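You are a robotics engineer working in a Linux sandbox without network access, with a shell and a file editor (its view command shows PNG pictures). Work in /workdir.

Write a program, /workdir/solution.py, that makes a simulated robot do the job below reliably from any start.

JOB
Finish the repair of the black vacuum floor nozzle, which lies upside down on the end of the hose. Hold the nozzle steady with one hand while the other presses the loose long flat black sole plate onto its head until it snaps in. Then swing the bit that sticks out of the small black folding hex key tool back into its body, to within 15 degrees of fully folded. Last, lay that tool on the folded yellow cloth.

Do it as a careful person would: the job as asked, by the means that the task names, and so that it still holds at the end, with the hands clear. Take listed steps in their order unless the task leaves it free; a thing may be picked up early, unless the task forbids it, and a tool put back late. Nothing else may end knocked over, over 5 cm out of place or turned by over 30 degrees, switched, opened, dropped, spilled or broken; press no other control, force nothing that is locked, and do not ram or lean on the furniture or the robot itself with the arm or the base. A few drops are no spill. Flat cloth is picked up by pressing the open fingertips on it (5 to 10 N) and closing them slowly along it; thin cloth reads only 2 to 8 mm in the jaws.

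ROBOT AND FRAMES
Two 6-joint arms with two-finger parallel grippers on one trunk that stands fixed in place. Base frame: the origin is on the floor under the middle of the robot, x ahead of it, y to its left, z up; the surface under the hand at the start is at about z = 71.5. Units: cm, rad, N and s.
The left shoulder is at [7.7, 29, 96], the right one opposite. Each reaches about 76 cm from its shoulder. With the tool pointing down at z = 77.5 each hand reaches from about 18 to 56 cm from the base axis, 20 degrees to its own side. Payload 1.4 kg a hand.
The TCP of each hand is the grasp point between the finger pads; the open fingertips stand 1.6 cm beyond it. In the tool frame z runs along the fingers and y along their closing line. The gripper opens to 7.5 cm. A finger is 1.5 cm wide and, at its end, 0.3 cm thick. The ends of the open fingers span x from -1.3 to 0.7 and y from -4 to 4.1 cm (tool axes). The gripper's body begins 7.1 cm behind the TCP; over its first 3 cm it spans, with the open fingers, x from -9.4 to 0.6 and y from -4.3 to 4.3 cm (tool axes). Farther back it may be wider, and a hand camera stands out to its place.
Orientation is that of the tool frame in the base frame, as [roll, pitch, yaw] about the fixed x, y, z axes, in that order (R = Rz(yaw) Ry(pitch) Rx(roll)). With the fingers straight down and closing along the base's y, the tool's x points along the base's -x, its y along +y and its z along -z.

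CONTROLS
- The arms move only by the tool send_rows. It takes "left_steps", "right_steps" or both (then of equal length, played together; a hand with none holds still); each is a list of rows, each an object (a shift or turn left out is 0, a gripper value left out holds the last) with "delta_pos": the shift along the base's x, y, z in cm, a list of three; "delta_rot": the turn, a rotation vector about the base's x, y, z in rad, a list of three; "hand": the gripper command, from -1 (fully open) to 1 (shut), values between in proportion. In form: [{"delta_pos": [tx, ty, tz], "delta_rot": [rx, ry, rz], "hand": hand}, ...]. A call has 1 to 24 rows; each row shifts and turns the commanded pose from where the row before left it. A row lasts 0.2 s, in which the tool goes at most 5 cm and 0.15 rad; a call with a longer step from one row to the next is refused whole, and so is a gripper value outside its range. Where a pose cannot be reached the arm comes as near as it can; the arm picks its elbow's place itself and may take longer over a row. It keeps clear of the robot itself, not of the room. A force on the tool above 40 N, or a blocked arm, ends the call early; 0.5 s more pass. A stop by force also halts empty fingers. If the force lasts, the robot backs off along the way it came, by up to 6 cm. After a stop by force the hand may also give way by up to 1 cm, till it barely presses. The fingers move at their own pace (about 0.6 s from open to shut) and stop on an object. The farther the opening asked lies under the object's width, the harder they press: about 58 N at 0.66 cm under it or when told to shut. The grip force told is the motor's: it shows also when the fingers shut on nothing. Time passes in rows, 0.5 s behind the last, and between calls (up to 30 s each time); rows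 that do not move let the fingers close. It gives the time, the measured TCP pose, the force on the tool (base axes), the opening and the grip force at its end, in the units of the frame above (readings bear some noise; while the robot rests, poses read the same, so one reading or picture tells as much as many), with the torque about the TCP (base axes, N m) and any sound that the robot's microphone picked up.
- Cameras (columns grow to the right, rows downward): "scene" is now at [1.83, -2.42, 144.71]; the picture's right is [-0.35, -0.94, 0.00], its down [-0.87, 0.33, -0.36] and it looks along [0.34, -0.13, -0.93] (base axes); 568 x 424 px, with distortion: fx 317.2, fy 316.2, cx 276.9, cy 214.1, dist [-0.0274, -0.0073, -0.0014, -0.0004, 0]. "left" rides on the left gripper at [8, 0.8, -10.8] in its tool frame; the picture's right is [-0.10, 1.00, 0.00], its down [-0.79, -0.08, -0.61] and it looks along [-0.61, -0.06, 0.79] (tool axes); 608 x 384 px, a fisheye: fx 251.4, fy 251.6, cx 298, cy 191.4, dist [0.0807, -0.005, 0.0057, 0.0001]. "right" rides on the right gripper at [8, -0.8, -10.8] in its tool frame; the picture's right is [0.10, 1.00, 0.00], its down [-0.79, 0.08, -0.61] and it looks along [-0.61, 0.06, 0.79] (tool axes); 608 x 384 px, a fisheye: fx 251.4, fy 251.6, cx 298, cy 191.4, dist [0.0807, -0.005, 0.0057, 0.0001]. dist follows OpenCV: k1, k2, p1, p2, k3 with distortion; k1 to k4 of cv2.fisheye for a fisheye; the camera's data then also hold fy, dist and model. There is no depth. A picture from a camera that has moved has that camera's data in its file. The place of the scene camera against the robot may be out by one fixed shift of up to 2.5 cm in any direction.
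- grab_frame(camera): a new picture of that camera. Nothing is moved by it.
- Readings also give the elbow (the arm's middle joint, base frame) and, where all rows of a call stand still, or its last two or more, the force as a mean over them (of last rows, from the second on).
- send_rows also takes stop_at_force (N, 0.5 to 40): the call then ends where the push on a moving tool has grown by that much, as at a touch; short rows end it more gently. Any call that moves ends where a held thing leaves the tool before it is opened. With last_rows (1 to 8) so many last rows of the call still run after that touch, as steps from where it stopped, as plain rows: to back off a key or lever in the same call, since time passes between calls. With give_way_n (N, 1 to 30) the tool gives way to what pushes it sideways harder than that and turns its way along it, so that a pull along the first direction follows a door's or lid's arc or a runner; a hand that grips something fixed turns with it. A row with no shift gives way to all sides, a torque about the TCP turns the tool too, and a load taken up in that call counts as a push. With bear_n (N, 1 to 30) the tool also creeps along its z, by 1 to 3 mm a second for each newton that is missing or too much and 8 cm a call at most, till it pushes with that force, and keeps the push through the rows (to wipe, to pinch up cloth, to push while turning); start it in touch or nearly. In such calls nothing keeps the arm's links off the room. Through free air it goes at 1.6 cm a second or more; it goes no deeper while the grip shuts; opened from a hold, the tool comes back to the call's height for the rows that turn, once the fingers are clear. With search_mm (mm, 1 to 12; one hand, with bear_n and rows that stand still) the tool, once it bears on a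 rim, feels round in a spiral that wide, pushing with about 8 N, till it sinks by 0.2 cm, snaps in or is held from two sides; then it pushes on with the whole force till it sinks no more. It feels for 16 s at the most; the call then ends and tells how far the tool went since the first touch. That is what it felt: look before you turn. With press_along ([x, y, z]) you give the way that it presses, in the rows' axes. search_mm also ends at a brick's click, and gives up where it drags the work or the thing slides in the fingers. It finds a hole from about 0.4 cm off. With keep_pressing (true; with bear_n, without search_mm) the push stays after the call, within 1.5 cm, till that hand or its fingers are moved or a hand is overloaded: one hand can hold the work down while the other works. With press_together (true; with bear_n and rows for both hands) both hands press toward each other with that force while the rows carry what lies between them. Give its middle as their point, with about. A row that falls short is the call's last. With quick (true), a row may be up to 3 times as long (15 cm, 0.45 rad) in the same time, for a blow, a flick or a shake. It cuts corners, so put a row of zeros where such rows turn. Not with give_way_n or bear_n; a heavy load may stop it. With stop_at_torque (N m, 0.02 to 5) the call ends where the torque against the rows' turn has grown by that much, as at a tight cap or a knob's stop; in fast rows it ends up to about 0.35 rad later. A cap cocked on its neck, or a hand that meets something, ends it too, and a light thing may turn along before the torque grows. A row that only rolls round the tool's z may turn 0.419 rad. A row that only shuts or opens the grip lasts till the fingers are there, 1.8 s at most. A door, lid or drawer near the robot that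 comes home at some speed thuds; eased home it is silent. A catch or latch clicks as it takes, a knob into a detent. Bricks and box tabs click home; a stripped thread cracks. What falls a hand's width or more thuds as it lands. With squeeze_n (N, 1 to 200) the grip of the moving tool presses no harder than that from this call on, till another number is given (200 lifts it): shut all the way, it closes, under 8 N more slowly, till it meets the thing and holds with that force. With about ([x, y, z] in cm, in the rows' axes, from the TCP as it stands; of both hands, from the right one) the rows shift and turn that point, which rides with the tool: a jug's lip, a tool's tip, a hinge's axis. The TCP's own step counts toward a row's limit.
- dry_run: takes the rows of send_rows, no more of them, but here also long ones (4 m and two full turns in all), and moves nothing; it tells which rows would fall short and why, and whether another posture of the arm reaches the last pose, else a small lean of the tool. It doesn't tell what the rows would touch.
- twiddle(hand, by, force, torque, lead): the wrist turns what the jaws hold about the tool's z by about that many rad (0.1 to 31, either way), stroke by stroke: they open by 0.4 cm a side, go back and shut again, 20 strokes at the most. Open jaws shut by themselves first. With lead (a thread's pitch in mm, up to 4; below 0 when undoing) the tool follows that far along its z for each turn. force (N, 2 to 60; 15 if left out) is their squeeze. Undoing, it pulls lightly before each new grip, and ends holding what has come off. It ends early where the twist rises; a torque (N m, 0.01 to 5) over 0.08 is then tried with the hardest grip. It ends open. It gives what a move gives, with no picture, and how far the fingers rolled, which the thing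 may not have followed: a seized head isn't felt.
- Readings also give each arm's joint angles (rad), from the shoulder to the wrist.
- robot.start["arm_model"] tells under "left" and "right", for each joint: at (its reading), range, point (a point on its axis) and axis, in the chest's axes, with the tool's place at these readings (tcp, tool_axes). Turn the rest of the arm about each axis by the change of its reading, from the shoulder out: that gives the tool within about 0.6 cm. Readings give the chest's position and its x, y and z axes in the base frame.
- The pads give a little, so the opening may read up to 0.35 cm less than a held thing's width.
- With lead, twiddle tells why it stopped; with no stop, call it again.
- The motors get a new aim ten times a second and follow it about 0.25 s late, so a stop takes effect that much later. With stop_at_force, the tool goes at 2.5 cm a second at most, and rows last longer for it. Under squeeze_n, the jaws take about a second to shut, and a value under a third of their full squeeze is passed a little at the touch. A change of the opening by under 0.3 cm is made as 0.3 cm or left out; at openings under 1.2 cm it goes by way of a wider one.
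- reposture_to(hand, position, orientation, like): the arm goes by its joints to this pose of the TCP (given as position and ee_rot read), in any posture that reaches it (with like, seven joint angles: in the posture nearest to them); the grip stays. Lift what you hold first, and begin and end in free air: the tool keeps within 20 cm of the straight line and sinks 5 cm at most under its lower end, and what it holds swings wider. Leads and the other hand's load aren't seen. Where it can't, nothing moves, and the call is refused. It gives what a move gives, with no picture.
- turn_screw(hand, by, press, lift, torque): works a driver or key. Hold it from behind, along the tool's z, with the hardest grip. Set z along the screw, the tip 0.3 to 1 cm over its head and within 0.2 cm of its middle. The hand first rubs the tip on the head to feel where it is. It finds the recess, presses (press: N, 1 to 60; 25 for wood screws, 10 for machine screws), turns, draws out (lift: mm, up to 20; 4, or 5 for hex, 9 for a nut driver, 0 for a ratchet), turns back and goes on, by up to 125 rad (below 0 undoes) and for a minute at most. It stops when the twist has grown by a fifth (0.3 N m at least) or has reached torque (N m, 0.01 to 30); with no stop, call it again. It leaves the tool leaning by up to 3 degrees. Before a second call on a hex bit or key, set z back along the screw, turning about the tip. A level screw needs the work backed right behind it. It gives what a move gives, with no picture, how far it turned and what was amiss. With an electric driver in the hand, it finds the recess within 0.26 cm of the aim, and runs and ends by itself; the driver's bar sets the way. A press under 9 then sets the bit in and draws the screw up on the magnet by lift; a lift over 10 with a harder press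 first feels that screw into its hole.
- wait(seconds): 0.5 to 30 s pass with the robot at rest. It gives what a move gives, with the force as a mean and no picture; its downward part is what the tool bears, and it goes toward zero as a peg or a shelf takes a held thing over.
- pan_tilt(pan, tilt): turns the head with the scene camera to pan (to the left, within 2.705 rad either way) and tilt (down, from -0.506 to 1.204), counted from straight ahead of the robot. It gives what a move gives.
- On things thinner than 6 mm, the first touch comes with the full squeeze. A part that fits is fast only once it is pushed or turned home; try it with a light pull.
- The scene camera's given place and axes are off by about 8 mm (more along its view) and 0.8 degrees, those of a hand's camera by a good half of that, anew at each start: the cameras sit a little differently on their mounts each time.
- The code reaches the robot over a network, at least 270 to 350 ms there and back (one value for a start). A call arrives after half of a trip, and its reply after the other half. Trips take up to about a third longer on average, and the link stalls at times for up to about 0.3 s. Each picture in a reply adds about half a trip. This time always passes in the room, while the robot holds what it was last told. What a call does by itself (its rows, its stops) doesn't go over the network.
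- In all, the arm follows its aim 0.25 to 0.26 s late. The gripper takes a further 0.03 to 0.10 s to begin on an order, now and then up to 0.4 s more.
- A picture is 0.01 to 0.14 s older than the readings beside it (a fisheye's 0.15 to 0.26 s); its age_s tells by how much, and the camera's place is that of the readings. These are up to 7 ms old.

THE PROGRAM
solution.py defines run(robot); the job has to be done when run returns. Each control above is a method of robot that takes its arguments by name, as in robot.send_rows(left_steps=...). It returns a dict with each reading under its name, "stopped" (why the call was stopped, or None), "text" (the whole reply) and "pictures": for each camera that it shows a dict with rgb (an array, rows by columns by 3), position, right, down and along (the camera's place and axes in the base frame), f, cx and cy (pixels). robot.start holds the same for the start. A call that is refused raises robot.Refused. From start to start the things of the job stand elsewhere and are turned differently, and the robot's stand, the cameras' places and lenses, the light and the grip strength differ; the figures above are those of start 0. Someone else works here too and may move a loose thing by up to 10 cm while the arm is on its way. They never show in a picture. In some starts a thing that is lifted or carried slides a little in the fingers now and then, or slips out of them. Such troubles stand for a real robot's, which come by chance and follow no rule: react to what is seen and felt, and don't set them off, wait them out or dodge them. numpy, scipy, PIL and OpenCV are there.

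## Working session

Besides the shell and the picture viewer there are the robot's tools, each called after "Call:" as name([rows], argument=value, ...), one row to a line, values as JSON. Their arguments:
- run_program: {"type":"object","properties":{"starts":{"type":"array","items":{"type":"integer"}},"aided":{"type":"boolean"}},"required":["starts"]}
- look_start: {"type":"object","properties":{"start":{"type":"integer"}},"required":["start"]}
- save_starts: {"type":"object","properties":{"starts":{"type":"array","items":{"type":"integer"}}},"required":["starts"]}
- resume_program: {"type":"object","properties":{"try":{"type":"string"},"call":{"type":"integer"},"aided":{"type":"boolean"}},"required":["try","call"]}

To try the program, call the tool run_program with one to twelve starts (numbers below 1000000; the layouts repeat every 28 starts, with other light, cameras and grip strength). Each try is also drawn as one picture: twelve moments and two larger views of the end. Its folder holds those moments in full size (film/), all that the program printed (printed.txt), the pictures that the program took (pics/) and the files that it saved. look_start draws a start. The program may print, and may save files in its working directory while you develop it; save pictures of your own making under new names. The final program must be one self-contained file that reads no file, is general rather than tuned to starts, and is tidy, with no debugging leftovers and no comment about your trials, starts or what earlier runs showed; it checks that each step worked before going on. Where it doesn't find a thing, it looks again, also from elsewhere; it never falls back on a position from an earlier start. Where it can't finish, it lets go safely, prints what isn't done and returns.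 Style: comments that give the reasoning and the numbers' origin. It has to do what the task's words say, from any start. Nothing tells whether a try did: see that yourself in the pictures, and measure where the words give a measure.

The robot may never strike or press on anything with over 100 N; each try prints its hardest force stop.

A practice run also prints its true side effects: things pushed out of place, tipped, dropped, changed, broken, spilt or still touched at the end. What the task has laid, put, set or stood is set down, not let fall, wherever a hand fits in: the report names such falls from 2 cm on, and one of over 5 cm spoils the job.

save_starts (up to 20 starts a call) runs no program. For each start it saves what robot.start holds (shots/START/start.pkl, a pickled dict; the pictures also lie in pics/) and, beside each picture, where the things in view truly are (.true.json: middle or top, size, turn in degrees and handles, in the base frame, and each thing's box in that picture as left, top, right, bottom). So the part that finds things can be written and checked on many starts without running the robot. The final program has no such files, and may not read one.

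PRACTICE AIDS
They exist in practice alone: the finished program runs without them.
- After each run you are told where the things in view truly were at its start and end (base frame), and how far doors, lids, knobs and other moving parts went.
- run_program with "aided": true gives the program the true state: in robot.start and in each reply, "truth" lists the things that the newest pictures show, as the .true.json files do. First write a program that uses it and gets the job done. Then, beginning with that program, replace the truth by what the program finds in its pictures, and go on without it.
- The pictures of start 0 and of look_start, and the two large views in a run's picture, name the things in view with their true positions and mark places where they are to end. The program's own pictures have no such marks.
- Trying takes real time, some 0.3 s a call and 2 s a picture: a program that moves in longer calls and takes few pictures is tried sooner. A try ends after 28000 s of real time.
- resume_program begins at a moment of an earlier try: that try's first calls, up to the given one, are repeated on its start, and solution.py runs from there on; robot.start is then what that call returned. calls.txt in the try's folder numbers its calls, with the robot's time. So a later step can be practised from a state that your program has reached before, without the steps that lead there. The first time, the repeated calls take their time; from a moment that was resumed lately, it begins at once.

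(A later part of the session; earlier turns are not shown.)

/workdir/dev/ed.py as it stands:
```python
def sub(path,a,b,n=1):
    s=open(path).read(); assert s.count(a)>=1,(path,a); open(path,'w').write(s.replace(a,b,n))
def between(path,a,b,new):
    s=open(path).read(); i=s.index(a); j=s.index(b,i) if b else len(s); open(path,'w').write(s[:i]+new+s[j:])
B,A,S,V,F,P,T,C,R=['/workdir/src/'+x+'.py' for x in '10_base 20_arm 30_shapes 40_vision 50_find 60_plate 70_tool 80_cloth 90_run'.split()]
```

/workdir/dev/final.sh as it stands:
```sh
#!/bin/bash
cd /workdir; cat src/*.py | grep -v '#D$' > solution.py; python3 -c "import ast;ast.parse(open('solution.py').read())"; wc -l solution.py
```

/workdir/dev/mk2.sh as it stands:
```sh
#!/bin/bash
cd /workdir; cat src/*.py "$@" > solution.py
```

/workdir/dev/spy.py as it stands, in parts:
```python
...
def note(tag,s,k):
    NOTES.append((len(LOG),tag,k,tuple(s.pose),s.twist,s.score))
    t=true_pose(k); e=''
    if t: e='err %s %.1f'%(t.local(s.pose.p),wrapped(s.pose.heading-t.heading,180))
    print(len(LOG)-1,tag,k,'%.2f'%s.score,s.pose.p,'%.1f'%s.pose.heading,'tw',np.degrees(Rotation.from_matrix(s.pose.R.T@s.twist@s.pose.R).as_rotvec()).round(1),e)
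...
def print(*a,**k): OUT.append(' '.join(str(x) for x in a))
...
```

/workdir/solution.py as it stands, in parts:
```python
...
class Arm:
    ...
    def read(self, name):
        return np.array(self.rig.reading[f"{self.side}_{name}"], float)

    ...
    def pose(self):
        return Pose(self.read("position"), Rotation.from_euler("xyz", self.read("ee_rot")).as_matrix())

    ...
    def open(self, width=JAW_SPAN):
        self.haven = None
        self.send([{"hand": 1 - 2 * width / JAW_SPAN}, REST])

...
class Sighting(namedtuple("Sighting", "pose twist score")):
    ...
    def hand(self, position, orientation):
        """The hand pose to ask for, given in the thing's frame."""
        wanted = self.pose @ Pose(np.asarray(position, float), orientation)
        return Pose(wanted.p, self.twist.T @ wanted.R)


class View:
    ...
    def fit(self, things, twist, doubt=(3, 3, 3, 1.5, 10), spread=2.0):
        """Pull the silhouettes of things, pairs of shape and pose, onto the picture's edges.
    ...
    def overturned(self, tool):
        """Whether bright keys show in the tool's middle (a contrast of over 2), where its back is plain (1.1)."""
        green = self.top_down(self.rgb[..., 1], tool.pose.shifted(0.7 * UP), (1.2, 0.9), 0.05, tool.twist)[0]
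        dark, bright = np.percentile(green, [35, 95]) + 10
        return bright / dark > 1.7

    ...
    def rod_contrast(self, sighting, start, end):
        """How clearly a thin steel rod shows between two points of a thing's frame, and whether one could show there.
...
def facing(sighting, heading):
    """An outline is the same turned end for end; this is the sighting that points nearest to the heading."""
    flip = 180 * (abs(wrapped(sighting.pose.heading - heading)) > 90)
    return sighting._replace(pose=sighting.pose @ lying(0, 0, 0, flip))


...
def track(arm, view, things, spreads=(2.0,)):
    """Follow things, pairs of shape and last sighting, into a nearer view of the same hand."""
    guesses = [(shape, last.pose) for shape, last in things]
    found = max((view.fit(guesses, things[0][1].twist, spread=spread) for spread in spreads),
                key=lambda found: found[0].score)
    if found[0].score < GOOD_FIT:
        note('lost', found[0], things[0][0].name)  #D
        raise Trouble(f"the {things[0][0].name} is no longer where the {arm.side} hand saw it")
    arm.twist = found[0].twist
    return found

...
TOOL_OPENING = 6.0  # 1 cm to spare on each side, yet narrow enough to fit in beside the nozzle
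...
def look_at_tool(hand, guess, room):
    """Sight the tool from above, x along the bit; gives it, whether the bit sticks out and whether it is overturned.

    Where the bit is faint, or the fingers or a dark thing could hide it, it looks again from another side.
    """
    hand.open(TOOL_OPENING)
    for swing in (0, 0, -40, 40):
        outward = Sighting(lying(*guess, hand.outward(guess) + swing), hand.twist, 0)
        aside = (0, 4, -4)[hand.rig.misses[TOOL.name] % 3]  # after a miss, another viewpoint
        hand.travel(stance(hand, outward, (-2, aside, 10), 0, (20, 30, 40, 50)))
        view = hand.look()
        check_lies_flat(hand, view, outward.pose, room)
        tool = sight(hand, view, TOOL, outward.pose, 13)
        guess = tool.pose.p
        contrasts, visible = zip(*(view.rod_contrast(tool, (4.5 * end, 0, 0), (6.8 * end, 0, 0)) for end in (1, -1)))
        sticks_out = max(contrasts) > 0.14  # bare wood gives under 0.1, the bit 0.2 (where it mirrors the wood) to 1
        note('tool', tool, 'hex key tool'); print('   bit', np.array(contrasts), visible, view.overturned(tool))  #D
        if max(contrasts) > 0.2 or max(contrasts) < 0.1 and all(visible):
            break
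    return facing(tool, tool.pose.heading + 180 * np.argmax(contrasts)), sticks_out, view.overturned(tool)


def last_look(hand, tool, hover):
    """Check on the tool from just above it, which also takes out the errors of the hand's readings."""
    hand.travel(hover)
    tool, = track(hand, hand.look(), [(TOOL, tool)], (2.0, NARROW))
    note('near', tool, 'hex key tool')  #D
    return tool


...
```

```bash
cd /workdir; cat src/60_plate.py; cat dev/r11.py; cat dev/spy.py
```

```text
# ---------------------------------------------------------------- step 1: the sole plate

NECK = np.array([-0.9, -13.7, 0.0])  # a straight piece of the neck, far enough back to leave the other hand room
TIP = 1.6  # the fingertips end this far below the TCP, at any tilt from 0 to 35 degrees
BRISTLES, PLATE_TOP = 0.35, 0.9  # heights over the face of the head
BAND_MIDDLE = -0.45  # across the plate: midway between the step and the groove that flank a raised band on its top
ROOMY = 9.0  # a plate this far from the head's middle line leaves room for an open finger between them


def hold_nozzle(rig, rough, beside):
    """Grip the neck with the right hand; gives the nozzle's pose."""
    hand = rig.right
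    hand.open()
    hand.travel(stance(hand, rough, (0, -10, 13), 90, (15, 25, 35)))
    nozzle = sight(hand, hand.look(), NOZZLE, rough.pose, 12, headings=near(rough.pose.heading, 30),
                   least=0.38, beside=beside)  # the rear wall lies in shadow, which costs some of the fit
    note('neck', nozzle, 'nozzle')  #D
    if np.linalg.norm(nozzle.pose.p - rough.pose.p) < 5:  # no more than the cameras can disagree by
        rig.scene_shift += nozzle.pose.p - rough.pose.p
    grip = pointing(73, 33)  # along that piece, and leaning back from the head
    hand.travel(nozzle.hand(NECK + 5.5 * UP, grip), rest=0)
    hand.settle(nozzle.hand(NECK, grip), within=0.25)
    if abs(hand.shut(30) - 3.8) > 0.5:  # the neck is 3.9 thick, and the pads give up to 0.35
        raise Trouble(f"the jaws read {hand.width:.1f} cm on the nozzle's neck")
    return nozzle.pose


def plate_grip(hand, alongs, across, height, *places):
    """How to take the plate at these places: the first way in reach, which is as central and upright as can be."""
    for along in alongs:
        for tilt in (12, 20, 28, 34, 38):
            grip = Pose(np.array([along, across, TIP + height]), pointing(0, tilt))
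            if hand.reaches(*(place.hand(grip.p + offset, grip.R) for place in places
                              for offset in ((-3, 0, 3), (0, 0, 0), (0, 0, 5)))):
                return grip
    raise Trouble("the sole plate is out of reach")


def make_room(hand, nozzle, across):
    """Slide the held nozzle back from a plate that lies this far from its middle line; gives its new pose."""
    before = hand.pose
    hand.settle(before.shifted(min(across - ROOMY, 0) * nozzle.R[:, 1]), within=0.4)
    hand.haven = hand.aim
    print('   slid', hand.pose.p - before.p, hand.read('force'))  #D
    return nozzle.shifted(hand.pose.p - before.p)


def fetch_plate(hand, view, head, guess):
    """Grip the plate by its long edges; gives the head and the plate as last seen, and the grip.

    One edge is only 0.4 high, so the fingertips must be on the table.
    """
    plate = facing(sight(hand, view.without(NOZZLE, head), PLATE, guess, 13), head.pose.heading)
    plate, head = track(hand, view, [(PLATE, plate), (HEAD, head)])
    note('over', plate, 'sole plate'); note('over', head, 'nozzle')  #D
    grip = plate_grip(hand, (-6, -8, -10, -11.5), 0, 0, head, plate)  # from -6 on, its near end is in view
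    print('grip', grip.p, np.degrees(turn_between(pointing(0), grip.R)))  #D
    # The plate will hide the head, so the head is measured now, from the posture that will place it.
    hand.travel(head.hand(grip.p + (-2.5, 0, 3), grip.R))
    head, plate = track(hand, hand.look(), [(HEAD, head), (PLATE, plate)])
    note('bare', head, 'nozzle'); note('bare', plate, 'sole plate')  #D
    hand.follow([plate.hand(grip.p + (-2.5, 0, height), grip.R) for height in (6, 3)], rest=2)
    plate, = track(hand, hand.look(), [(PLATE, plate)])
    note('pre', plate, 'sole plate')  #D
    if abs(grip_plate(hand, plate, grip) - 5.4) > 0.2:  # it is 5.5 wide, and the pads give a little
        raise Trouble(f"the jaws read {hand.width:.1f} cm on the sole plate")
    return head, plate, grip


def grip_plate(hand, plate, grip):
    """Go down till the fingertips bear on what is under them, and shut the jaws; gives their opening."""
    touching = hand.poise(plate.hand(*grip), 0.8, within=0.15)
    hand.go(hand.pressing(5, touching), step=1)  # pictures tell the height only to that 0.8 cm
    print('touch', plate.pose.local(hand.pose.p), grip.p, hand.read('force'))  #D
    return hand.shut(50)


def hand_in(hand, sighting):
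    """The hand's pose in a thing's frame."""
    return sighting.pose.inverse() @ Pose(hand.pose.p, sighting.twist @ hand.pose.R)


def let_in(hand, head, held, start):
    """Let the held plate into the channel between the head's bristles, from this place in the head's frame."""
    print('held', held.p, np.degrees(turn_between(pointing(0), held.R)))  #D
    seat = head.hand(held.p + start, held.R)
    over = seat.shifted(1.8 * UP)  # on the way the hand sags by up to 1 cm, and the plate's ribs would catch
    hand.settle(Pose(np.r_[hand.pose.p[:2], over.p[2]], over.R), within=0.5)  # level first, as its far end may droop
    hand.settle(over, within=0.5)
    hand.poise(seat, 0.9)
    hand.settle(seat, within=0.08)
    hand.open(hand.width + 0.85)  # a wider opening would brush a wheel
    hand.rise(3)


def place_plate(hand, head, plate, grip):
    """Carry the plate over to the head."""
    # First out from under whatever overhangs its far end, then up beside the head.
    sideways = -np.clip(head.pose.local(plate.pose.p)[1] - 9.5, 0, 3) * head.pose.R[:, 1]
    hand.settle(plate.hand(grip.p + 0.9 * UP, grip.R), within=0.4)
    hand.go(hand.aim.shifted(sideways), step=1.5, rest=0)
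    hand.haven = hand.haven.shifted(sideways)
    hand.rise(3.0)
    guess = Pose(hand.pose.p, hand.twist @ hand.pose.R) @ grip.inverse()
    plate, = track(hand, hand.look(), [(PLATE, plate._replace(pose=guess))])
    note('held', plate, 'sole plate')  #D
    held = hand_in(hand, plate)
    try:
        # The fingertips stay just over the bristles. Off the front row the plate slides in; on the rear one it rides.
        let_in(hand, head, held, (0.03, 0.3, 0.6))
    except Slip:  # across the head's edge it would spoil any new view of the head, so that is put right at once
        along, across, _ = (hand_in(hand, head) @ held.inverse()).p
        print('   slipped at', along, across)  #D
        hand.rise(3)
        if across > 3.3:  # beyond the front bristles it tips off, and its middle comes to lie at 5.5 or more
            make_room(hand.rig.right, head.pose, max(across, 5.5))
            raise
        push_in(hand, head, along, across)


def push_in(hand, head, along, across):
    """Push a plate that overhangs the head back by its front edge, with the shut fingertips just over the bristles."""
    stroke = -(across + 1) * head.pose.R[:, 1]
    poses = (head.hand((along - 1, across + 4.2, BRISTLES + 0.2 + TIP), pointing(0, tilt))
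             for tilt in (10, 18, 26, 32, 38))
    pose = first_in_reach(hand, poses, lambda pose: (pose.shifted(2 * UP), pose))
    hand.shut(60)
    hand.travel(pose.shifted(2 * UP), rest=0)
    hand.settle(pose)
    with suppress(Trouble):  # it ends against the plate in its channel
        hand.settle(pose.shifted(stroke), within=0.3)
    hand.rise(3)
    hand.look(); rel('pushed')  #D


def reseat_plate(hand, head, offset):
    """Take the plate by the raised band along its top, and let it in anew. Dragging would not do: its ribs catch."""
    print('   reseat')  #D
    plate = head._replace(pose=head.pose @ offset)
    grip = plate_grip(hand, (-4, -6, -7.5), BAND_MIDDLE, 0.5, plate)  # beyond 8 there is no groove for the front finger
    print('   band', grip.p, np.degrees(turn_between(pointing(0), grip.R)))  #D
    across = 0.35 if offset.p[1] < -0.2 else 0.12  # taken off the rear bristles it hangs askew, and falls back by 0.25
    hand.open(3.2)
    hand.travel(plate.hand(grip.p + 2.5 * UP, grip.R), rest=0)
    with suppress(Slip):  # it has then dropped back onto the head
        # The band is 1.9 wide, and 3.1 with the rear edge; 3.5 would take in the head's own ridge.
        if 1.6 < grip_plate(hand, plate, grip) < 3.2 and not hand.rig.snapped:
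            print('   width', hand.width); rel('gripped')  #D
            held = hand_in(hand, plate)
            hand.rise(1.5)
            let_in(hand, head, held, (0.07, across, 0.35))
            return
    print('   missed', hand.width)  #D
    hand.go(hand.pose)
    hand.open(hand.width + 0.6)
    hand.rise(3)


def plate_offset(hand, head):
    """Look down on the head; gives it anew, and the plate's pose on it.

    The other hand keeps the head still, so the fit is tied to the last sighting: an overhanging plate would bias it.
    """
    hand.open(6.3)  # wide enough to see between the fingers
    hand.travel(stance(hand, head, (-8, 0, 5), 0, (0, 8, 16, 24, 32)))
    view = hand.look()
    head, = view.fit([(COVERED_HEAD, head.pose)], head.twist, doubt=(1, 1, 1, 0.3, 3))
    note('top', head, 'nozzle'); rel('top')  #D
    offset = view.plate_marks(head)
    if not offset or head.score < 0.35:  # an overhang takes up to half of the outline
        raise Trouble("the sole plate does not show on the head")
    print('   offset', offset.p[:2], round(offset.heading, 1))  #D
    return head, offset


def press_plate(hand, head):
    """Press on the plate's very middle, as it only tips if pressed beside it; up to the 30 N that such a fit may need.

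    Upright fingers spare the soft wrist. The deep aim that gives the force must keep clear of the other arm too.
    """
    poses = (head.hand((-0.5, 0, PLATE_TOP + TIP), pointing(heading, tilt, lean))
             for tilt in (10, 18, 26, 32, 38) for heading, lean in ((0, 0), (15, 0), (20, -10)))
    pose = first_in_reach(hand, poses, lambda pose: (pose.shifted(3 * UP), pose, hand.pressing(30, pose)))
    print('   touch at', np.degrees(turn_between(head.twist.T @ head.pose.R @ pointing(0), pose.R)))  #D
    hand.shut(60)
    hand.travel(pose.shifted(2.5 * UP), rest=0)
    touching = hand.poise(pose, 0.6)
    firm = hand.pressing(20, touching)  # a deeper aim would count as a blocked arm, so bear_n gives the rest
    way = hand.pressing(30, touching).p - firm.p
    way /= np.linalg.norm(way)
    with suppress(Trouble):  # a stop only lets the push off
        hand.go(firm, step=1.2, rest=2)
        print('   press', head.pose.local(hand.pose.p), hand.read('force'), hand.rig.sounds)  #D
        if not hand.rig.snapped:
            hand.follow([], rest=15, bear_n=min(30, -32 * way[2]), press_along=way.tolist())
            print('   bear', way, head.pose.local(hand.pose.p), hand.read('force'), hand.rig.sounds)  #D
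    hand.go(touching, step=2)
    for _ in range(4):  # bear_n has moved the aim by an untold way; a push beyond the friction's 4 N shows it
        if hand.read("force")[2] > 4:
            hand.go(hand.aim.shifted(-1.5 * way))
    hand.aim = hand.pose
    hand.rise(3)
    hand.retake_aim()


def fit_plate(rig):
    """Hold the nozzle, put the plate on its head, and line it up and press till it is heard to snap."""
    if rig.snapped:
        return
    hand = rig.left
    rough = survey(rig.right, NOZZLE)
    beside = None  # the plate's pose in the nozzle's frame; if it is not to be seen, it may lie on the head already
    with suppress(Trouble):
        beside = rough.pose.inverse() @ survey(hand, PLATE).pose
    nozzle = hold_nozzle(rig, rough, beside)
    spot = Sighting(nozzle @ (beside or lying(0, 10, -NOZZLE.height, 0)), np.eye(3), 0)
    if beside and abs(beside.p[0]) < 15 and 5 < beside.p[1] < ROOMY:
        nozzle = make_room(rig.right, nozzle, beside.p[1])
        beside = nozzle.inverse() @ spot.pose
    hand.open()
    hand.travel(stance(hand, facing(spot, nozzle.heading), (-12, -5, 14), 0, (5, 15, 25, 35, 45)))
    view = hand.look()
    head = sight(hand, view, HEAD, nozzle, 5, headings=near(nozzle.heading), beside=beside)
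    if beside:
        head, plate, grip = fetch_plate(hand, view, head, head.pose @ beside)
        place_plate(hand, head, plate, grip)
    pressed = False
    for _ in range(14):
        seen, offset = plate_offset(hand, head)
        if np.linalg.norm(offset.p) < 0.6:  # nothing overhangs, so this is the best sighting yet
            head = seen
        # Beyond these limits it rides on the bristles, or sinks in beside its catches.
        lined_up = -0.18 < offset.p[0] < 0.42 and -0.23 < offset.p[1] < 0.13 and abs(offset.heading) < 1.7
        pressed = rig.snapped or lined_up and not pressed  # if one press has not done it, a second will not
        if pressed:
            press_plate(hand, seen)
        else:
            reseat_plate(hand, seen, offset)
        if pressed and rig.snapped:
            plate_offset(hand, head)  #D
            rig.right.open()
            return
    raise Trouble("the sole plate does not snap in")


def dev_run(robot):
    """drop the folded tool near the cloth's edge several times, and recover each time"""
    global lay_tool
    rng=np.random.default_rng(int(abs(robot.start['left_position'][0])*1000+abs(robot.start['right_position'][1])*37)+SEED)
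    rig=Rig(robot); clear_hands(rig); get_ready(rig); clear_hands(rig)
    def steps(todo,done):
        troubles=[]
        while done<len(todo) and len(troubles)<7:
            try: todo[done](rig); done+=1
            except Trouble as t:
                print('TROUBLE',t); troubles.append(str(t)[:48]); done=max(0,done-isinstance(t,Undone)); rig.right.twist=np.eye(3)
            clear_hands(rig)
        return troubles
    steps([fold_bit],0); hand=rig.right; ax=None
    for cycle in range(CYCLES):
        try:
            rough=survey(hand,TOOL,RIGHT_SIDE); room=rig.scan(*AHEAD).room(rough.pose,True)
            tool,_,_=look_at_tool(hand,rough.pose.p,room)
            grip=next(g for g in PLAIN_GRIPS if can_hold(hand,g,tool)); tool=grasp_tool(hand,tool,grip,room)
            c=true_pose('cloth')
            if ax is None: ax=max((c.R@yawed(a)[:,0] for a in (0,90,180,270)),key=lambda a:a@(hand.pose.p-c.p))
            err=(hand.pose.p-true_pose('hex key tool').p)*(1,1,0)
            for _ in range(30):
                off=rng.uniform(0,3.0); skew=rng.choice([0,8,-8,20,-20,40,-40,60,-60,90,90]); al=rng.uniform(-4,4)
                p=c.p+(7.5+off)*ax+al*np.cross(UP,ax)+err
                goal=facing(tool._replace(pose=lying(*p[:2],tool.pose.p[2],heading_of(ax)+90+skew)),(hand.pose@grip.inverse()).heading+rng.uniform(-60,60))
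                if hand.solve(goal.hand(*grip)) is not None and can_hold(hand,grip,goal): break
            carry_tool(hand,goal,grip); hand.open(6.5); hand.rise(3); hand.look()
        except Trouble as t:
            builtins.print('drop failed',t)
        x=TRUTH['folding hex key tool']; l=true_pose('cloth').local(x['centre'])
        txt='drop at call %d: off %.1f skew %d tilt %d z %.1f'%(len(LOG)-1,np.abs(l[:2]).max()-7.5,skew,x['tilt'],x['centre'][2]); print(txt)
        clear_hands(rig)
        tr=steps([fold_bit,lay_tool],1); rig.scan(*AHEAD)
        x=TRUTH['folding hex key tool']; l=true_pose('cloth').local(x['centre'])
        builtins.print(txt,'->',l.round(1),x['tilt'],'bit',TRUTH['fold-out cross-head bit']['now'],tr)
CYCLES=3; SEED=2


# ================= development only
import pickle, time, inspect, traceback, builtins
np.set_printoptions(precision=2, suppress=True, linewidth=200)
LOG=[]; TRUTH={}; NOTES=[]; OUT=[]; SEEN={}
class Spy:
    def __init__(s,r):
        s._r=r; s.Refused=r.Refused; s.start=r.start; LOG.append(('start','start',{},r.start)); s.see(r.start)
    def see(s,o):
        t=o.get('truth')
        if isinstance(t,dict): t=t.get('things')
        for x in t or []: TRUTH[x['name']]=x; SEEN[x['name']]=len(LOG)
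    def __getattr__(s,n):
        f=getattr(s._r,n)
        def g(**k):
            fr=sys._getframe(1); names=[]
            while fr and len(names)<2:
                if fr.f_code.co_name not in('call','look','send','follow','go','g'): names.append(fr.f_code.co_name)
                fr=fr.f_back
            o=f(**k); q=dict(o)
            if n!='grab_frame': q.pop('pictures',None)
            LOG.append(('<'.join(names),n,k,q)); s.see(o)
            if o.get('heard') or o.get('stopped'): print(len(LOG)-1,'!!',names,o.get('heard'),o.get('stopped'))
            return o
        return g
import sys
NAMES={'nozzle':('nozzle head',1.3,79),'sole plate':('nozzle sole plate',-0.5,79),'hex key tool':('folding hex key tool',0,90),'cloth':('folded cleaning cloth',1,0)}
def true_pose(k):
    n,dz,dy=NAMES[k]; x=TRUTH.get(n)
    if not x: return None
    hd=heading_of(x['axis']) if 'axis' in x else x['yaw']+dy
    return lying(*x['centre'][:2],x['centre'][2]+dz,hd)
def note(tag,s,k):
    NOTES.append((len(LOG),tag,k,tuple(s.pose),s.twist,s.score))
    t=true_pose(k); e=''
    if t: e='err %s %.1f'%(t.local(s.pose.p),wrapped(s.pose.heading-t.heading,180))
    print(len(LOG)-1,tag,k,'%.2f'%s.score,s.pose.p,'%.1f'%s.pose.heading,'tw',np.degrees(Rotation.from_matrix(s.pose.R.T@s.twist@s.pose.R).as_rotvec()).round(1),e)
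def rel(tag):
    h,p=true_pose('nozzle'),true_pose('sole plate')
    if h and p: print(len(LOG)-1,tag,'TRUE plate in head',h.local(p.p),'%.1f'%wrapped(p.heading-h.heading,180))
def print(*a,**k): OUT.append(' '.join(str(x) for x in a))
def bit(tag):
    b=TRUTH.get('fold-out cross-head bit'); t=TRUTH.get('folding hex key tool')
    if t: print(len(LOG)-1,tag,'TRUE bit',b and b['now'],(t['centre'],t['yaw'],t['tilt']))
_run=run
def run(robot):
    try: (globals().get('dev_run') or _run)(Spy(robot))
    except Exception: print(traceback.format_exc())
    pickle.dump(LOG,open('log.pkl','wb')); pickle.dump(NOTES,open('notes.pkl','wb')); open('out.txt','w').write('\n'.join(OUT)+'\n')
    builtins.print('\n'.join(x for x in OUT if x.startswith(('Done','Not done','snapping','folding','laying','parking','Trace'))))
```

```bash
cd /workdir; rm -rf /tmp/src_074; cp -r src /tmp/src_074; python3 - <<'E'
exec(open('dev/ed.py').read())
sub(F,'''    """Follow things, pairs of shape and last sighting, into a nearer view of the same hand."""
    guesses = [(shape, last.pose) for shape, last in things]
    found = max((view.fit(guesses, things[0][1].twist, spread=spread) for spread in spreads),
                key=lambda found: found[0].score)
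''','''    """Follow things, pairs of shape and last sighting, into a nearer view of the same hand.

    Of several fits, one that changes the height counts less: a true one does so by 0.7 at most, a false one by 1 to 3.
    """
    guesses, last = [(shape, sighting.pose) for shape, sighting in things], things[0][1]
    found = max((view.fit(guesses, last.twist, spread=spread) for spread in spreads),
                key=lambda found: found[0].score - 0.1 * abs(found[0].pose.p[2] - last.pose.p[2]))
''')
sub(T,'''    hand.open(TOOL_OPENING)
    for swing in (0, 0, -40, 40):
''','''    hand.open(TOOL_OPENING)
    signs = []  # of the bit, at either end in each view: how clear, and at which heading
    for swing in (0, 0, -40, 40):
''')
between(T,'''        contrasts, visible = zip(''','''def last_look''','''        contrasts, visible = zip(*(view.rod_contrast(tool, (4.5 * end, 0, 0), (6.8 * end, 0, 0)) for end in (1, -1)))
        signs += zip(np.where(visible, 1, 0.5) * contrasts, tool.pose.heading + np.array([0, 180]))  # clutter counts half
        clearest, heading = max(signs)
        note('tool', tool, 'hex key tool'); print('   bit', np.array(contrasts), visible, view.overturned(tool))  #D
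        if clearest > 0.2 or clearest < 0.1 and all(visible):
            break
    # Bare wood gives under 0.1, and the bit from 0.2 (where it mirrors the wood) up to 1.
    return facing(tool, heading), clearest > 0.14, view.overturned(tool)


''')
E
dev/mk2.sh dev/spy.py; dev/final.sh; awk 'length>120' solution.py; python3 -c "import solution"; grep -n "def look_at_tool" -A26 solution.py
```

```text
1431 solution.py
        signs += zip(np.where(visible, 1, 0.5) * contrasts, tool.pose.heading + np.array([0, 180]))  # clutter counts half
1130:def look_at_tool(hand, guess, room):
1131-    """Sight the tool from above, x along the bit; gives it, whether the bit sticks out and whether it is overturned.
1132-
1133-    Where the bit is faint, or the fingers or a dark thing could hide it, it looks again from another side.
1134-    """
1135-    hand.open(TOOL_OPENING)
1136-    signs = []  # of the bit, at either end in each view: how clear, and at which heading
1137-    for swing in (0, 0, -40, 40):
1138-        outward = Sighting(lying(*guess, hand.outward(guess) + swing), hand.twist, 0)
1139-        aside = (0, 4, -4)[hand.rig.misses[TOOL.name] % 3]  # after a miss, another viewpoint
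1140-        hand.travel(stance(hand, outward, (-2, aside, 10), 0, (20, 30, 40, 50)))
1141-        view = hand.look()
1142-        check_lies_flat(hand, view, outward.pose, room)
1143-        tool = sight(hand, view, TOOL, outward.pose, 13)
1144-        guess = tool.pose.p
1145-        contrasts, visible = zip(*(view.rod_contrast(tool, (4.5 * end, 0, 0), (6.8 * end, 0, 0)) for end in (1, -1)))
1146-        signs += zip(np.where(visible, 1, 0.5) * contrasts, tool.pose.heading + np.array([0, 180]))  # clutter counts half
1147-        clearest, heading = max(signs)
1148-        if clearest > 0.2 or clearest < 0.1 and all(visible):
1149-            break
1150-    # Bare wood gives under 0.1, and the bit from 0.2 (where it mirrors the wood) up to 1.
1151-    return facing(tool, heading), clearest > 0.14, view.overturned(tool)
1152-
1153-
1154-def last_look(hand, tool, hover):
1155-    """Check on the tool from just above it, which also takes out the errors of the hand's readings."""
1156-    hand.travel(hover)
```

```bash
cd /workdir; python3 - <<'E'
exec(open('dev/ed.py').read())
sub(T,'''        signs += zip(np.where(visible, 1, 0.5) * contrasts, tool.pose.heading + np.array([0, 180]))  # clutter counts half
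''','''        weights = np.where(visible, 1, 0.5)  # beside a dark thing, its edge alone gives up to 0.25
        signs += zip(weights * contrasts, tool.pose.heading + np.array([0, 180]))
''')
E
dev/final.sh; awk 'length>120' solution.py; python3 -c "import solution"; dev/mk2.sh dev/spy.py dev/r11.py; python3 -c "import solution"; tail -3 solution.py; ls runs | tail -12
```

```text
1432 solution.py
        x=TRUTH['folding hex key tool']; l=true_pose('cloth').local(x['centre'])
        builtins.print(txt,'->',l.round(1),x['tilt'],'bit',TRUTH['fold-out cross-head bit']['now'],tr)
CYCLES=3; SEED=2
072_start71019
073_start71002
073_start71010
073_start71013
073_start71016
073_start71017
073_start71019
074_start71005
074_start71010
074_start71013
074_start71016
074_start71017
```

Call:
run_program(starts=[71005,71017,71013], aided=true)

```text
start 71005: the program ran to its end; ended at 776 s after 458 calls; force stops 0; side effects: none; picture: runs/075_start71005/film.png
truly, at the start (base frame, cm): vacuum floor nozzle middle [48.8, -1.5, 73.5], turned 105.0 degrees; nozzle head middle [57.2, 2.9, 72.8], turned to 0.0 degrees (shut -14.0, open 14.0); fold-out cross-head bit middle [56.9, -22.7, 72.5], turned to 178.0 degrees (shut 0.0, open 180.0); folding hex key tool middle [60.9, -19.2, 72.6], turned 134.0 degrees; folded cleaning cloth middle [43.1, -27.6, 72.5], turned -135.0 degrees; vacuum hose handle middle [34.3, -13.0, 73.4], turned 105.0 degrees; near nozzle wheel middle [49.9, 3.4, 74.4], turned to 0.0 degrees (shut 0.0, open 360.0); far nozzle wheel middle [54.9, -4.0, 74.4], turned to 0.0 degrees (shut 0.0, open 360.0); nozzle sole plate middle [66.5, 11.4, 72.0], turned -135.0 degrees; steel parts dish middle [47.7, -44.2, 72.3],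 turned -131.0 degrees
truly, at the end (base frame, cm): vacuum floor nozzle middle [48.8, -1.5, 73.5], turned 105.0 degrees; nozzle head middle [57.2, 2.9, 72.8], turned to 0.0 degrees (shut -14.0, open 14.0); fold-out cross-head bit middle [43.1, -30.5, 74.6], turned to -0.0 degrees (shut 0.0, open 180.0); folding hex key tool middle [41.8, -30.7, 74.6], turned 88.0 degrees; folded cleaning cloth middle [41.5, -30.4, 72.5], turned -131.0 degrees; four millimetre hex key middle [39.7, -31.5, 74.5], turned to -0.0 degrees (shut 0.0, open 180.0); five millimetre hex key middle [39.7, -30.9, 74.5], turned to -0.0 degrees (shut 0.0, open 180.0); six millimetre hex key middle [39.7, -30.0, 74.5], turned to 0.9 degrees (shut 0.0, open 180.0); two millimetre hex key middle [43.9, -31.7, 74.7], turned to 3.2 degrees (shut 0.0, open 180.0); three millimetre hex key middle [43.9, -29.8, 74.6], turned to 0.8 degrees (shut 0.0, open 180.0); steel parts dish middle [47.7, -44.2, 72.3], turned -131.0 degrees; vacuum hose handle middle [34.3, -13.0, 73.4], turned 105.0 degrees
truly, parts that move: nozzle head turns from -14 (shut) to 14 (open) degrees: 0 at the start, 0 to 0 on the way, 0 at the end; fold-out cross-head bit turns from 0 (shut) to 180 (open) degrees: 178 at the start, -0 to 178.9 on the way, -0 at the end; near nozzle wheel turns from 0 (shut) to 360 (open) degrees: 0 at the start, 0 to 0 on the way, 0 at the end; far nozzle wheel turns from 0 (shut) to 360 (open) degrees: 0 at the start, 0 to 0 on the way, 0 at the end; two millimetre hex key turns from 0 (shut) to 180 (open) degrees: 0 at the start, 0 to 3.6 on the way, 3.2 at the end; three millimetre hex key turns from 0 (shut) to 180 (open) degrees: 0 at the start, 0 to 2.6 on the way, 0.8 at the end; six millimetre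 hex key turns from 0 (shut) to 180 (open) degrees: 0 at the start, 0 to 2.2 on the way, 0.9 at the end; five millimetre hex key turns from 0 (shut) to 180 (open) degrees: 0 at the start, 0 to 2.4 on the way, -0 at the end
drop at call 146: off 2.2 skew 0 tilt 27 z 73.4 -> [ 0.6 -0.2  1.1] 179 bit -0.0 ['the jaws read 4.5 cm on the hex key tool', 'the hex key tool did not lie flat']
drop failed the right hand does not see the hex key tool near [ 49. -43.  74.]
drop at call 301: off -6.9 skew 0 tilt 179 z 74.6 -> [ 0.6 -0.2  1.1] 179 bit -0.0 []
drop at call 347: off 1.9 skew 20 tilt 150 z 73.5 -> [0.  0.4 1.1] 179 bit -0.0 ['the hex key tool did not lie flat', 'the right hand does not see the hex key tool nea']

start 71017: the program ran to its end; ended at 785 s after 489 calls; force stops 0; side effects: none; picture: runs/075_start71017/film.png
truly, at the start (base frame, cm): vacuum floor nozzle middle [45.2, 2.1, 73.5], turned 105.0 degrees; nozzle head middle [53.7, 6.5, 72.8], turned to 0.0 degrees (shut -14.0, open 14.0); folding hex key tool middle [62.5, -10.3, 72.6], turned -11.0 degrees; folded cleaning cloth middle [39.6, -24.0, 72.5], turned -135.0 degrees; near nozzle wheel middle [46.4, 6.9, 74.4], turned to 0.0 degrees (shut 0.0, open 360.0); vacuum hose handle middle [30.8, -9.4, 73.4], turned 105.0 degrees; plastic chip middle [15.2, -22.7, 71.6], turned -165.0 degrees; far nozzle wheel middle [51.4, -0.5, 74.4], turned to 0.0 degrees (shut 0.0, open 360.0); steel parts dish middle [44.2, -40.7, 72.3], turned -131.0 degrees; nozzle sole plate middle [63.0, 14.9, 72.0], turned -135.0 degrees
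truly, at the end (base frame, cm): vacuum floor nozzle middle [45.2, 2.1, 73.5], turned 105.0 degrees; nozzle head middle [53.7, 6.5, 72.8], turned to 0.0 degrees (shut -14.0, open 14.0); fold-out cross-head bit middle [36.1, -25.1, 74.6], turned to -0.0 degrees (shut 0.0, open 180.0); folding hex key tool middle [37.4, -24.6, 74.6], turned -77.0 degrees; folded cleaning cloth middle [38.7, -23.9, 72.5], turned -133.0 degrees; three millimetre hex key middle [35.5, -26.0, 74.6], turned to -0.0 degrees (shut 0.0, open 180.0); two millimetre hex key middle [35.1, -24.2, 74.6], turned to -0.0 degrees (shut 0.0, open 180.0); steel parts dish middle [44.2, -40.7, 72.3], turned -131.0 degrees; six millimetre hex key middle [39.6, -24.7, 74.5], turned to 1.9 degrees (shut 0.0, open 180.0); five millimetre hex key middle [39.4, -23.9, 74.5], turned to -0.0 degrees (shut 0.0, open 180.0); four millimetre hex key middle [39.2, -23.2, 74.7], turned to 8.4 degrees (shut 0.0, open 180.0); vacuum hose handle middle [30.8, -9.4, 73.4], turned 105.0 degrees
truly, parts that move: nozzle head turns from -14 (shut) to 14 (open) degrees: 0 at the start, 0 to 0 on the way, 0 at the end; near nozzle wheel turns from 0 (shut) to 360 (open) degrees: 0 at the start, 0 to 0 on the way, 0 at the end; far nozzle wheel turns from 0 (shut) to 360 (open) degrees: 0 at the start, 0 to 0 on the way, 0 at the end; fan speed knob turns from 0 (shut) to 100 (open) degrees: 0 at the start, 0 to 0 on the way, 0 at the end; fold-out cross-head bit turns from 0 (shut) to 180 (open) degrees: 178 at the start, -0 to 180 on the way, -0 at the end; five millimetre hex key turns from 0 (shut) to 180 (open) degrees: 0 at the start, 0 to 2.7 on the way, -0 at the end; six millimetre hex key turns from 0 (shut) to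 180 (open) degrees: 0 at the start, 0 to 4 on the way, 1.9 at the end; four millimetre hex key turns from 0 (shut) to 180 (open) degrees: 0 at the start, 0 to 9.3 on the way, 8.4 at the end
drop at call 196: off 4.5 skew 40 tilt 90 z 73.5 -> [ 0.8 -0.3  1.1] 179 bit 2.0 ['the hex key tool did not lie flat']
drop at call 316: off 2.4 skew 90 tilt 161 z 73.6 -> [ 0.4 -0.6  1.1] 179 bit -0.0 []
drop at call 393: off 0.9 skew -20 tilt 145 z 73.6 -> [ 1.4 -0.5  1.1] 179 bit -0.0 ['the hex key tool did not lie flat']

start 71013: the program ran to its end; ended at 582 s after 358 calls; force stops 0; side effects: none; picture: runs/075_start71013/film.png
truly, at the start (base frame, cm): vacuum floor nozzle middle [45.2, 2.1, 73.5], turned 105.0 degrees; nozzle head middle [53.7, 6.5, 72.8], turned to 0.0 degrees (shut -14.0, open 14.0); folding hex key tool middle [56.2, -13.2, 72.6], turned -150.0 degrees; folded cleaning cloth middle [39.6, -24.0, 72.5], turned -135.0 degrees; vacuum hose handle middle [30.8, -9.4, 73.4], turned 105.0 degrees; steel parts dish middle [44.2, -40.7, 72.3], turned -131.0 degrees; six millimetre hex key middle [54.7, -11.7, 72.7], turned to 0.0 degrees (shut 0.0, open 180.0); five millimetre hex key middle [55.4, -11.3, 72.7], turned to 0.0 degrees (shut 0.0, open 180.0); four millimetre hex key middle [56.0, -11.0, 72.7], turned to 0.0 degrees (shut 0.0, open 180.0); far nozzle wheel middle [51.4, -0.5, 74.4], turned to 0.0 degrees (shut 0.0, open 360.0); near nozzle wheel middle [46.4, 6.9, 74.4], turned to 0.0 degrees (shut 0.0, open 360.0)
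truly, at the end (base frame, cm): vacuum floor nozzle middle [45.2, 2.1, 73.5], turned 105.0 degrees; nozzle head middle [53.7, 6.5, 72.8], turned to 0.0 degrees (shut -14.0, open 14.0); folding hex key tool middle [40.1, -23.5, 74.6], turned -81.0 degrees; folded cleaning cloth middle [39.2, -24.2, 72.5], turned -136.0 degrees; steel parts dish middle [44.2, -40.7, 72.3], turned -131.0 degrees; six millimetre hex key middle [38.1, -24.4, 74.6], turned to 2.5 degrees (shut 0.0, open 180.0); five millimetre hex key middle [38.0, -23.5, 74.6], turned to 2.6 degrees (shut 0.0, open 180.0); four millimetre hex key middle [37.9, -22.8, 74.6], turned to 3.1 degrees (shut 0.0, open 180.0); plastic chip middle [15.2, -22.7, 71.6], turned -165.0 degrees; vacuum hose handle middle [30.8, -9.4, 73.4], turned 105.0 degrees
truly, parts that move: nozzle head turns from -14 (shut) to 14 (open) degrees: 0 at the start, 0 to 0 on the way, 0 at the end; six millimetre hex key turns from 0 (shut) to 180 (open) degrees: 0 at the start, 0 to 2.5 on the way, 2.5 at the end; five millimetre hex key turns from 0 (shut) to 180 (open) degrees: 0 at the start, 0 to 2.6 on the way, 2.6 at the end; four millimetre hex key turns from 0 (shut) to 180 (open) degrees: 0 at the start, 0 to 3.1 on the way, 3.1 at the end; far nozzle wheel turns from 0 (shut) to 360 (open) degrees: 0 at the start, 0 to 0 on the way, 0 at the end; near nozzle wheel turns from 0 (shut) to 360 (open) degrees: 0 at the start, 0 to 0 on the way, 0 at the end; fold-out cross-head bit turns from 0 (shut) to 180 (open) degrees: 178 at the start, 11.3 to 179.5 on the way, 12.7 at the end; three millimetre hex key turns from 0 (shut) to 180 (open) degrees: 0 at the start, 0 to 1 on the way, 1 at the end
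drop at call 114: off 0.9 skew -20 tilt 35 z 73.6 -> [ 0.6 -0.6  1.1] 1 bit 11.4 ['the hex key tool did not lie flat']
drop at call 236: off 3.2 skew 40 tilt 21 z 73.4 -> [-0.9 -1.1  1.1] 1 bit 12.7 []
drop at call 311: off 3.8 skew -20 tilt 1 z 72.6 -> [-1.1  0.1  1.1] 1 bit 12.7 []
```

```bash
cd /workdir; rm -rf /tmp/src_075; cp -r src /tmp/src_075; dev/final.sh; awk 'length>120' solution.py; python3 -c "import solution"; python3 -m pyflakes solution.py 2>&1 | head; grep -n "print(\|open(\|truth\|note(\|rel(\|bit(" solution.py; md5sum solution.py; cp solution.py /tmp/final_076.py
```

```text
1432 solution.py
python3.13: No module named pyflakes
281:    def open(self, width=JAW_SPAN):
748:    arm.open(min(arm.width + 1, JAW_SPAN))  # no wider, as a finger may stand in a slot or beside a wheel
768:    arm.open()
868:    hand.open()
939:    hand.open(hand.width + 0.85)  # a wider opening would brush a wheel
985:    hand.open(3.2)
995:    hand.open(hand.width + 0.6)
1004:    hand.open(6.3)  # wide enough to see between the fingers
1055:    hand.open()
1075:            rig.right.open()
1135:    hand.open(TOOL_OPENING)
1210:        hand.open(TOOL_OPENING)
1238:    hand.open(TOOL_OPENING)
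1318:    hand.open(TOOL_OPENING)
1322:def fold_bit(rig):
1410:                print(f"parking the {arm.side} hand: {trouble}")
1424:            print(f"{name}: {trouble}")
1430:        print("Not done: " + ", ".join(name for name, _ in STEPS[done:]) + ".")
1432:        print("Done: the sole plate is snapped in, and the folded tool lies on the cloth.")
af6ef147045dd5656c811af0e774e791  solution.py
```

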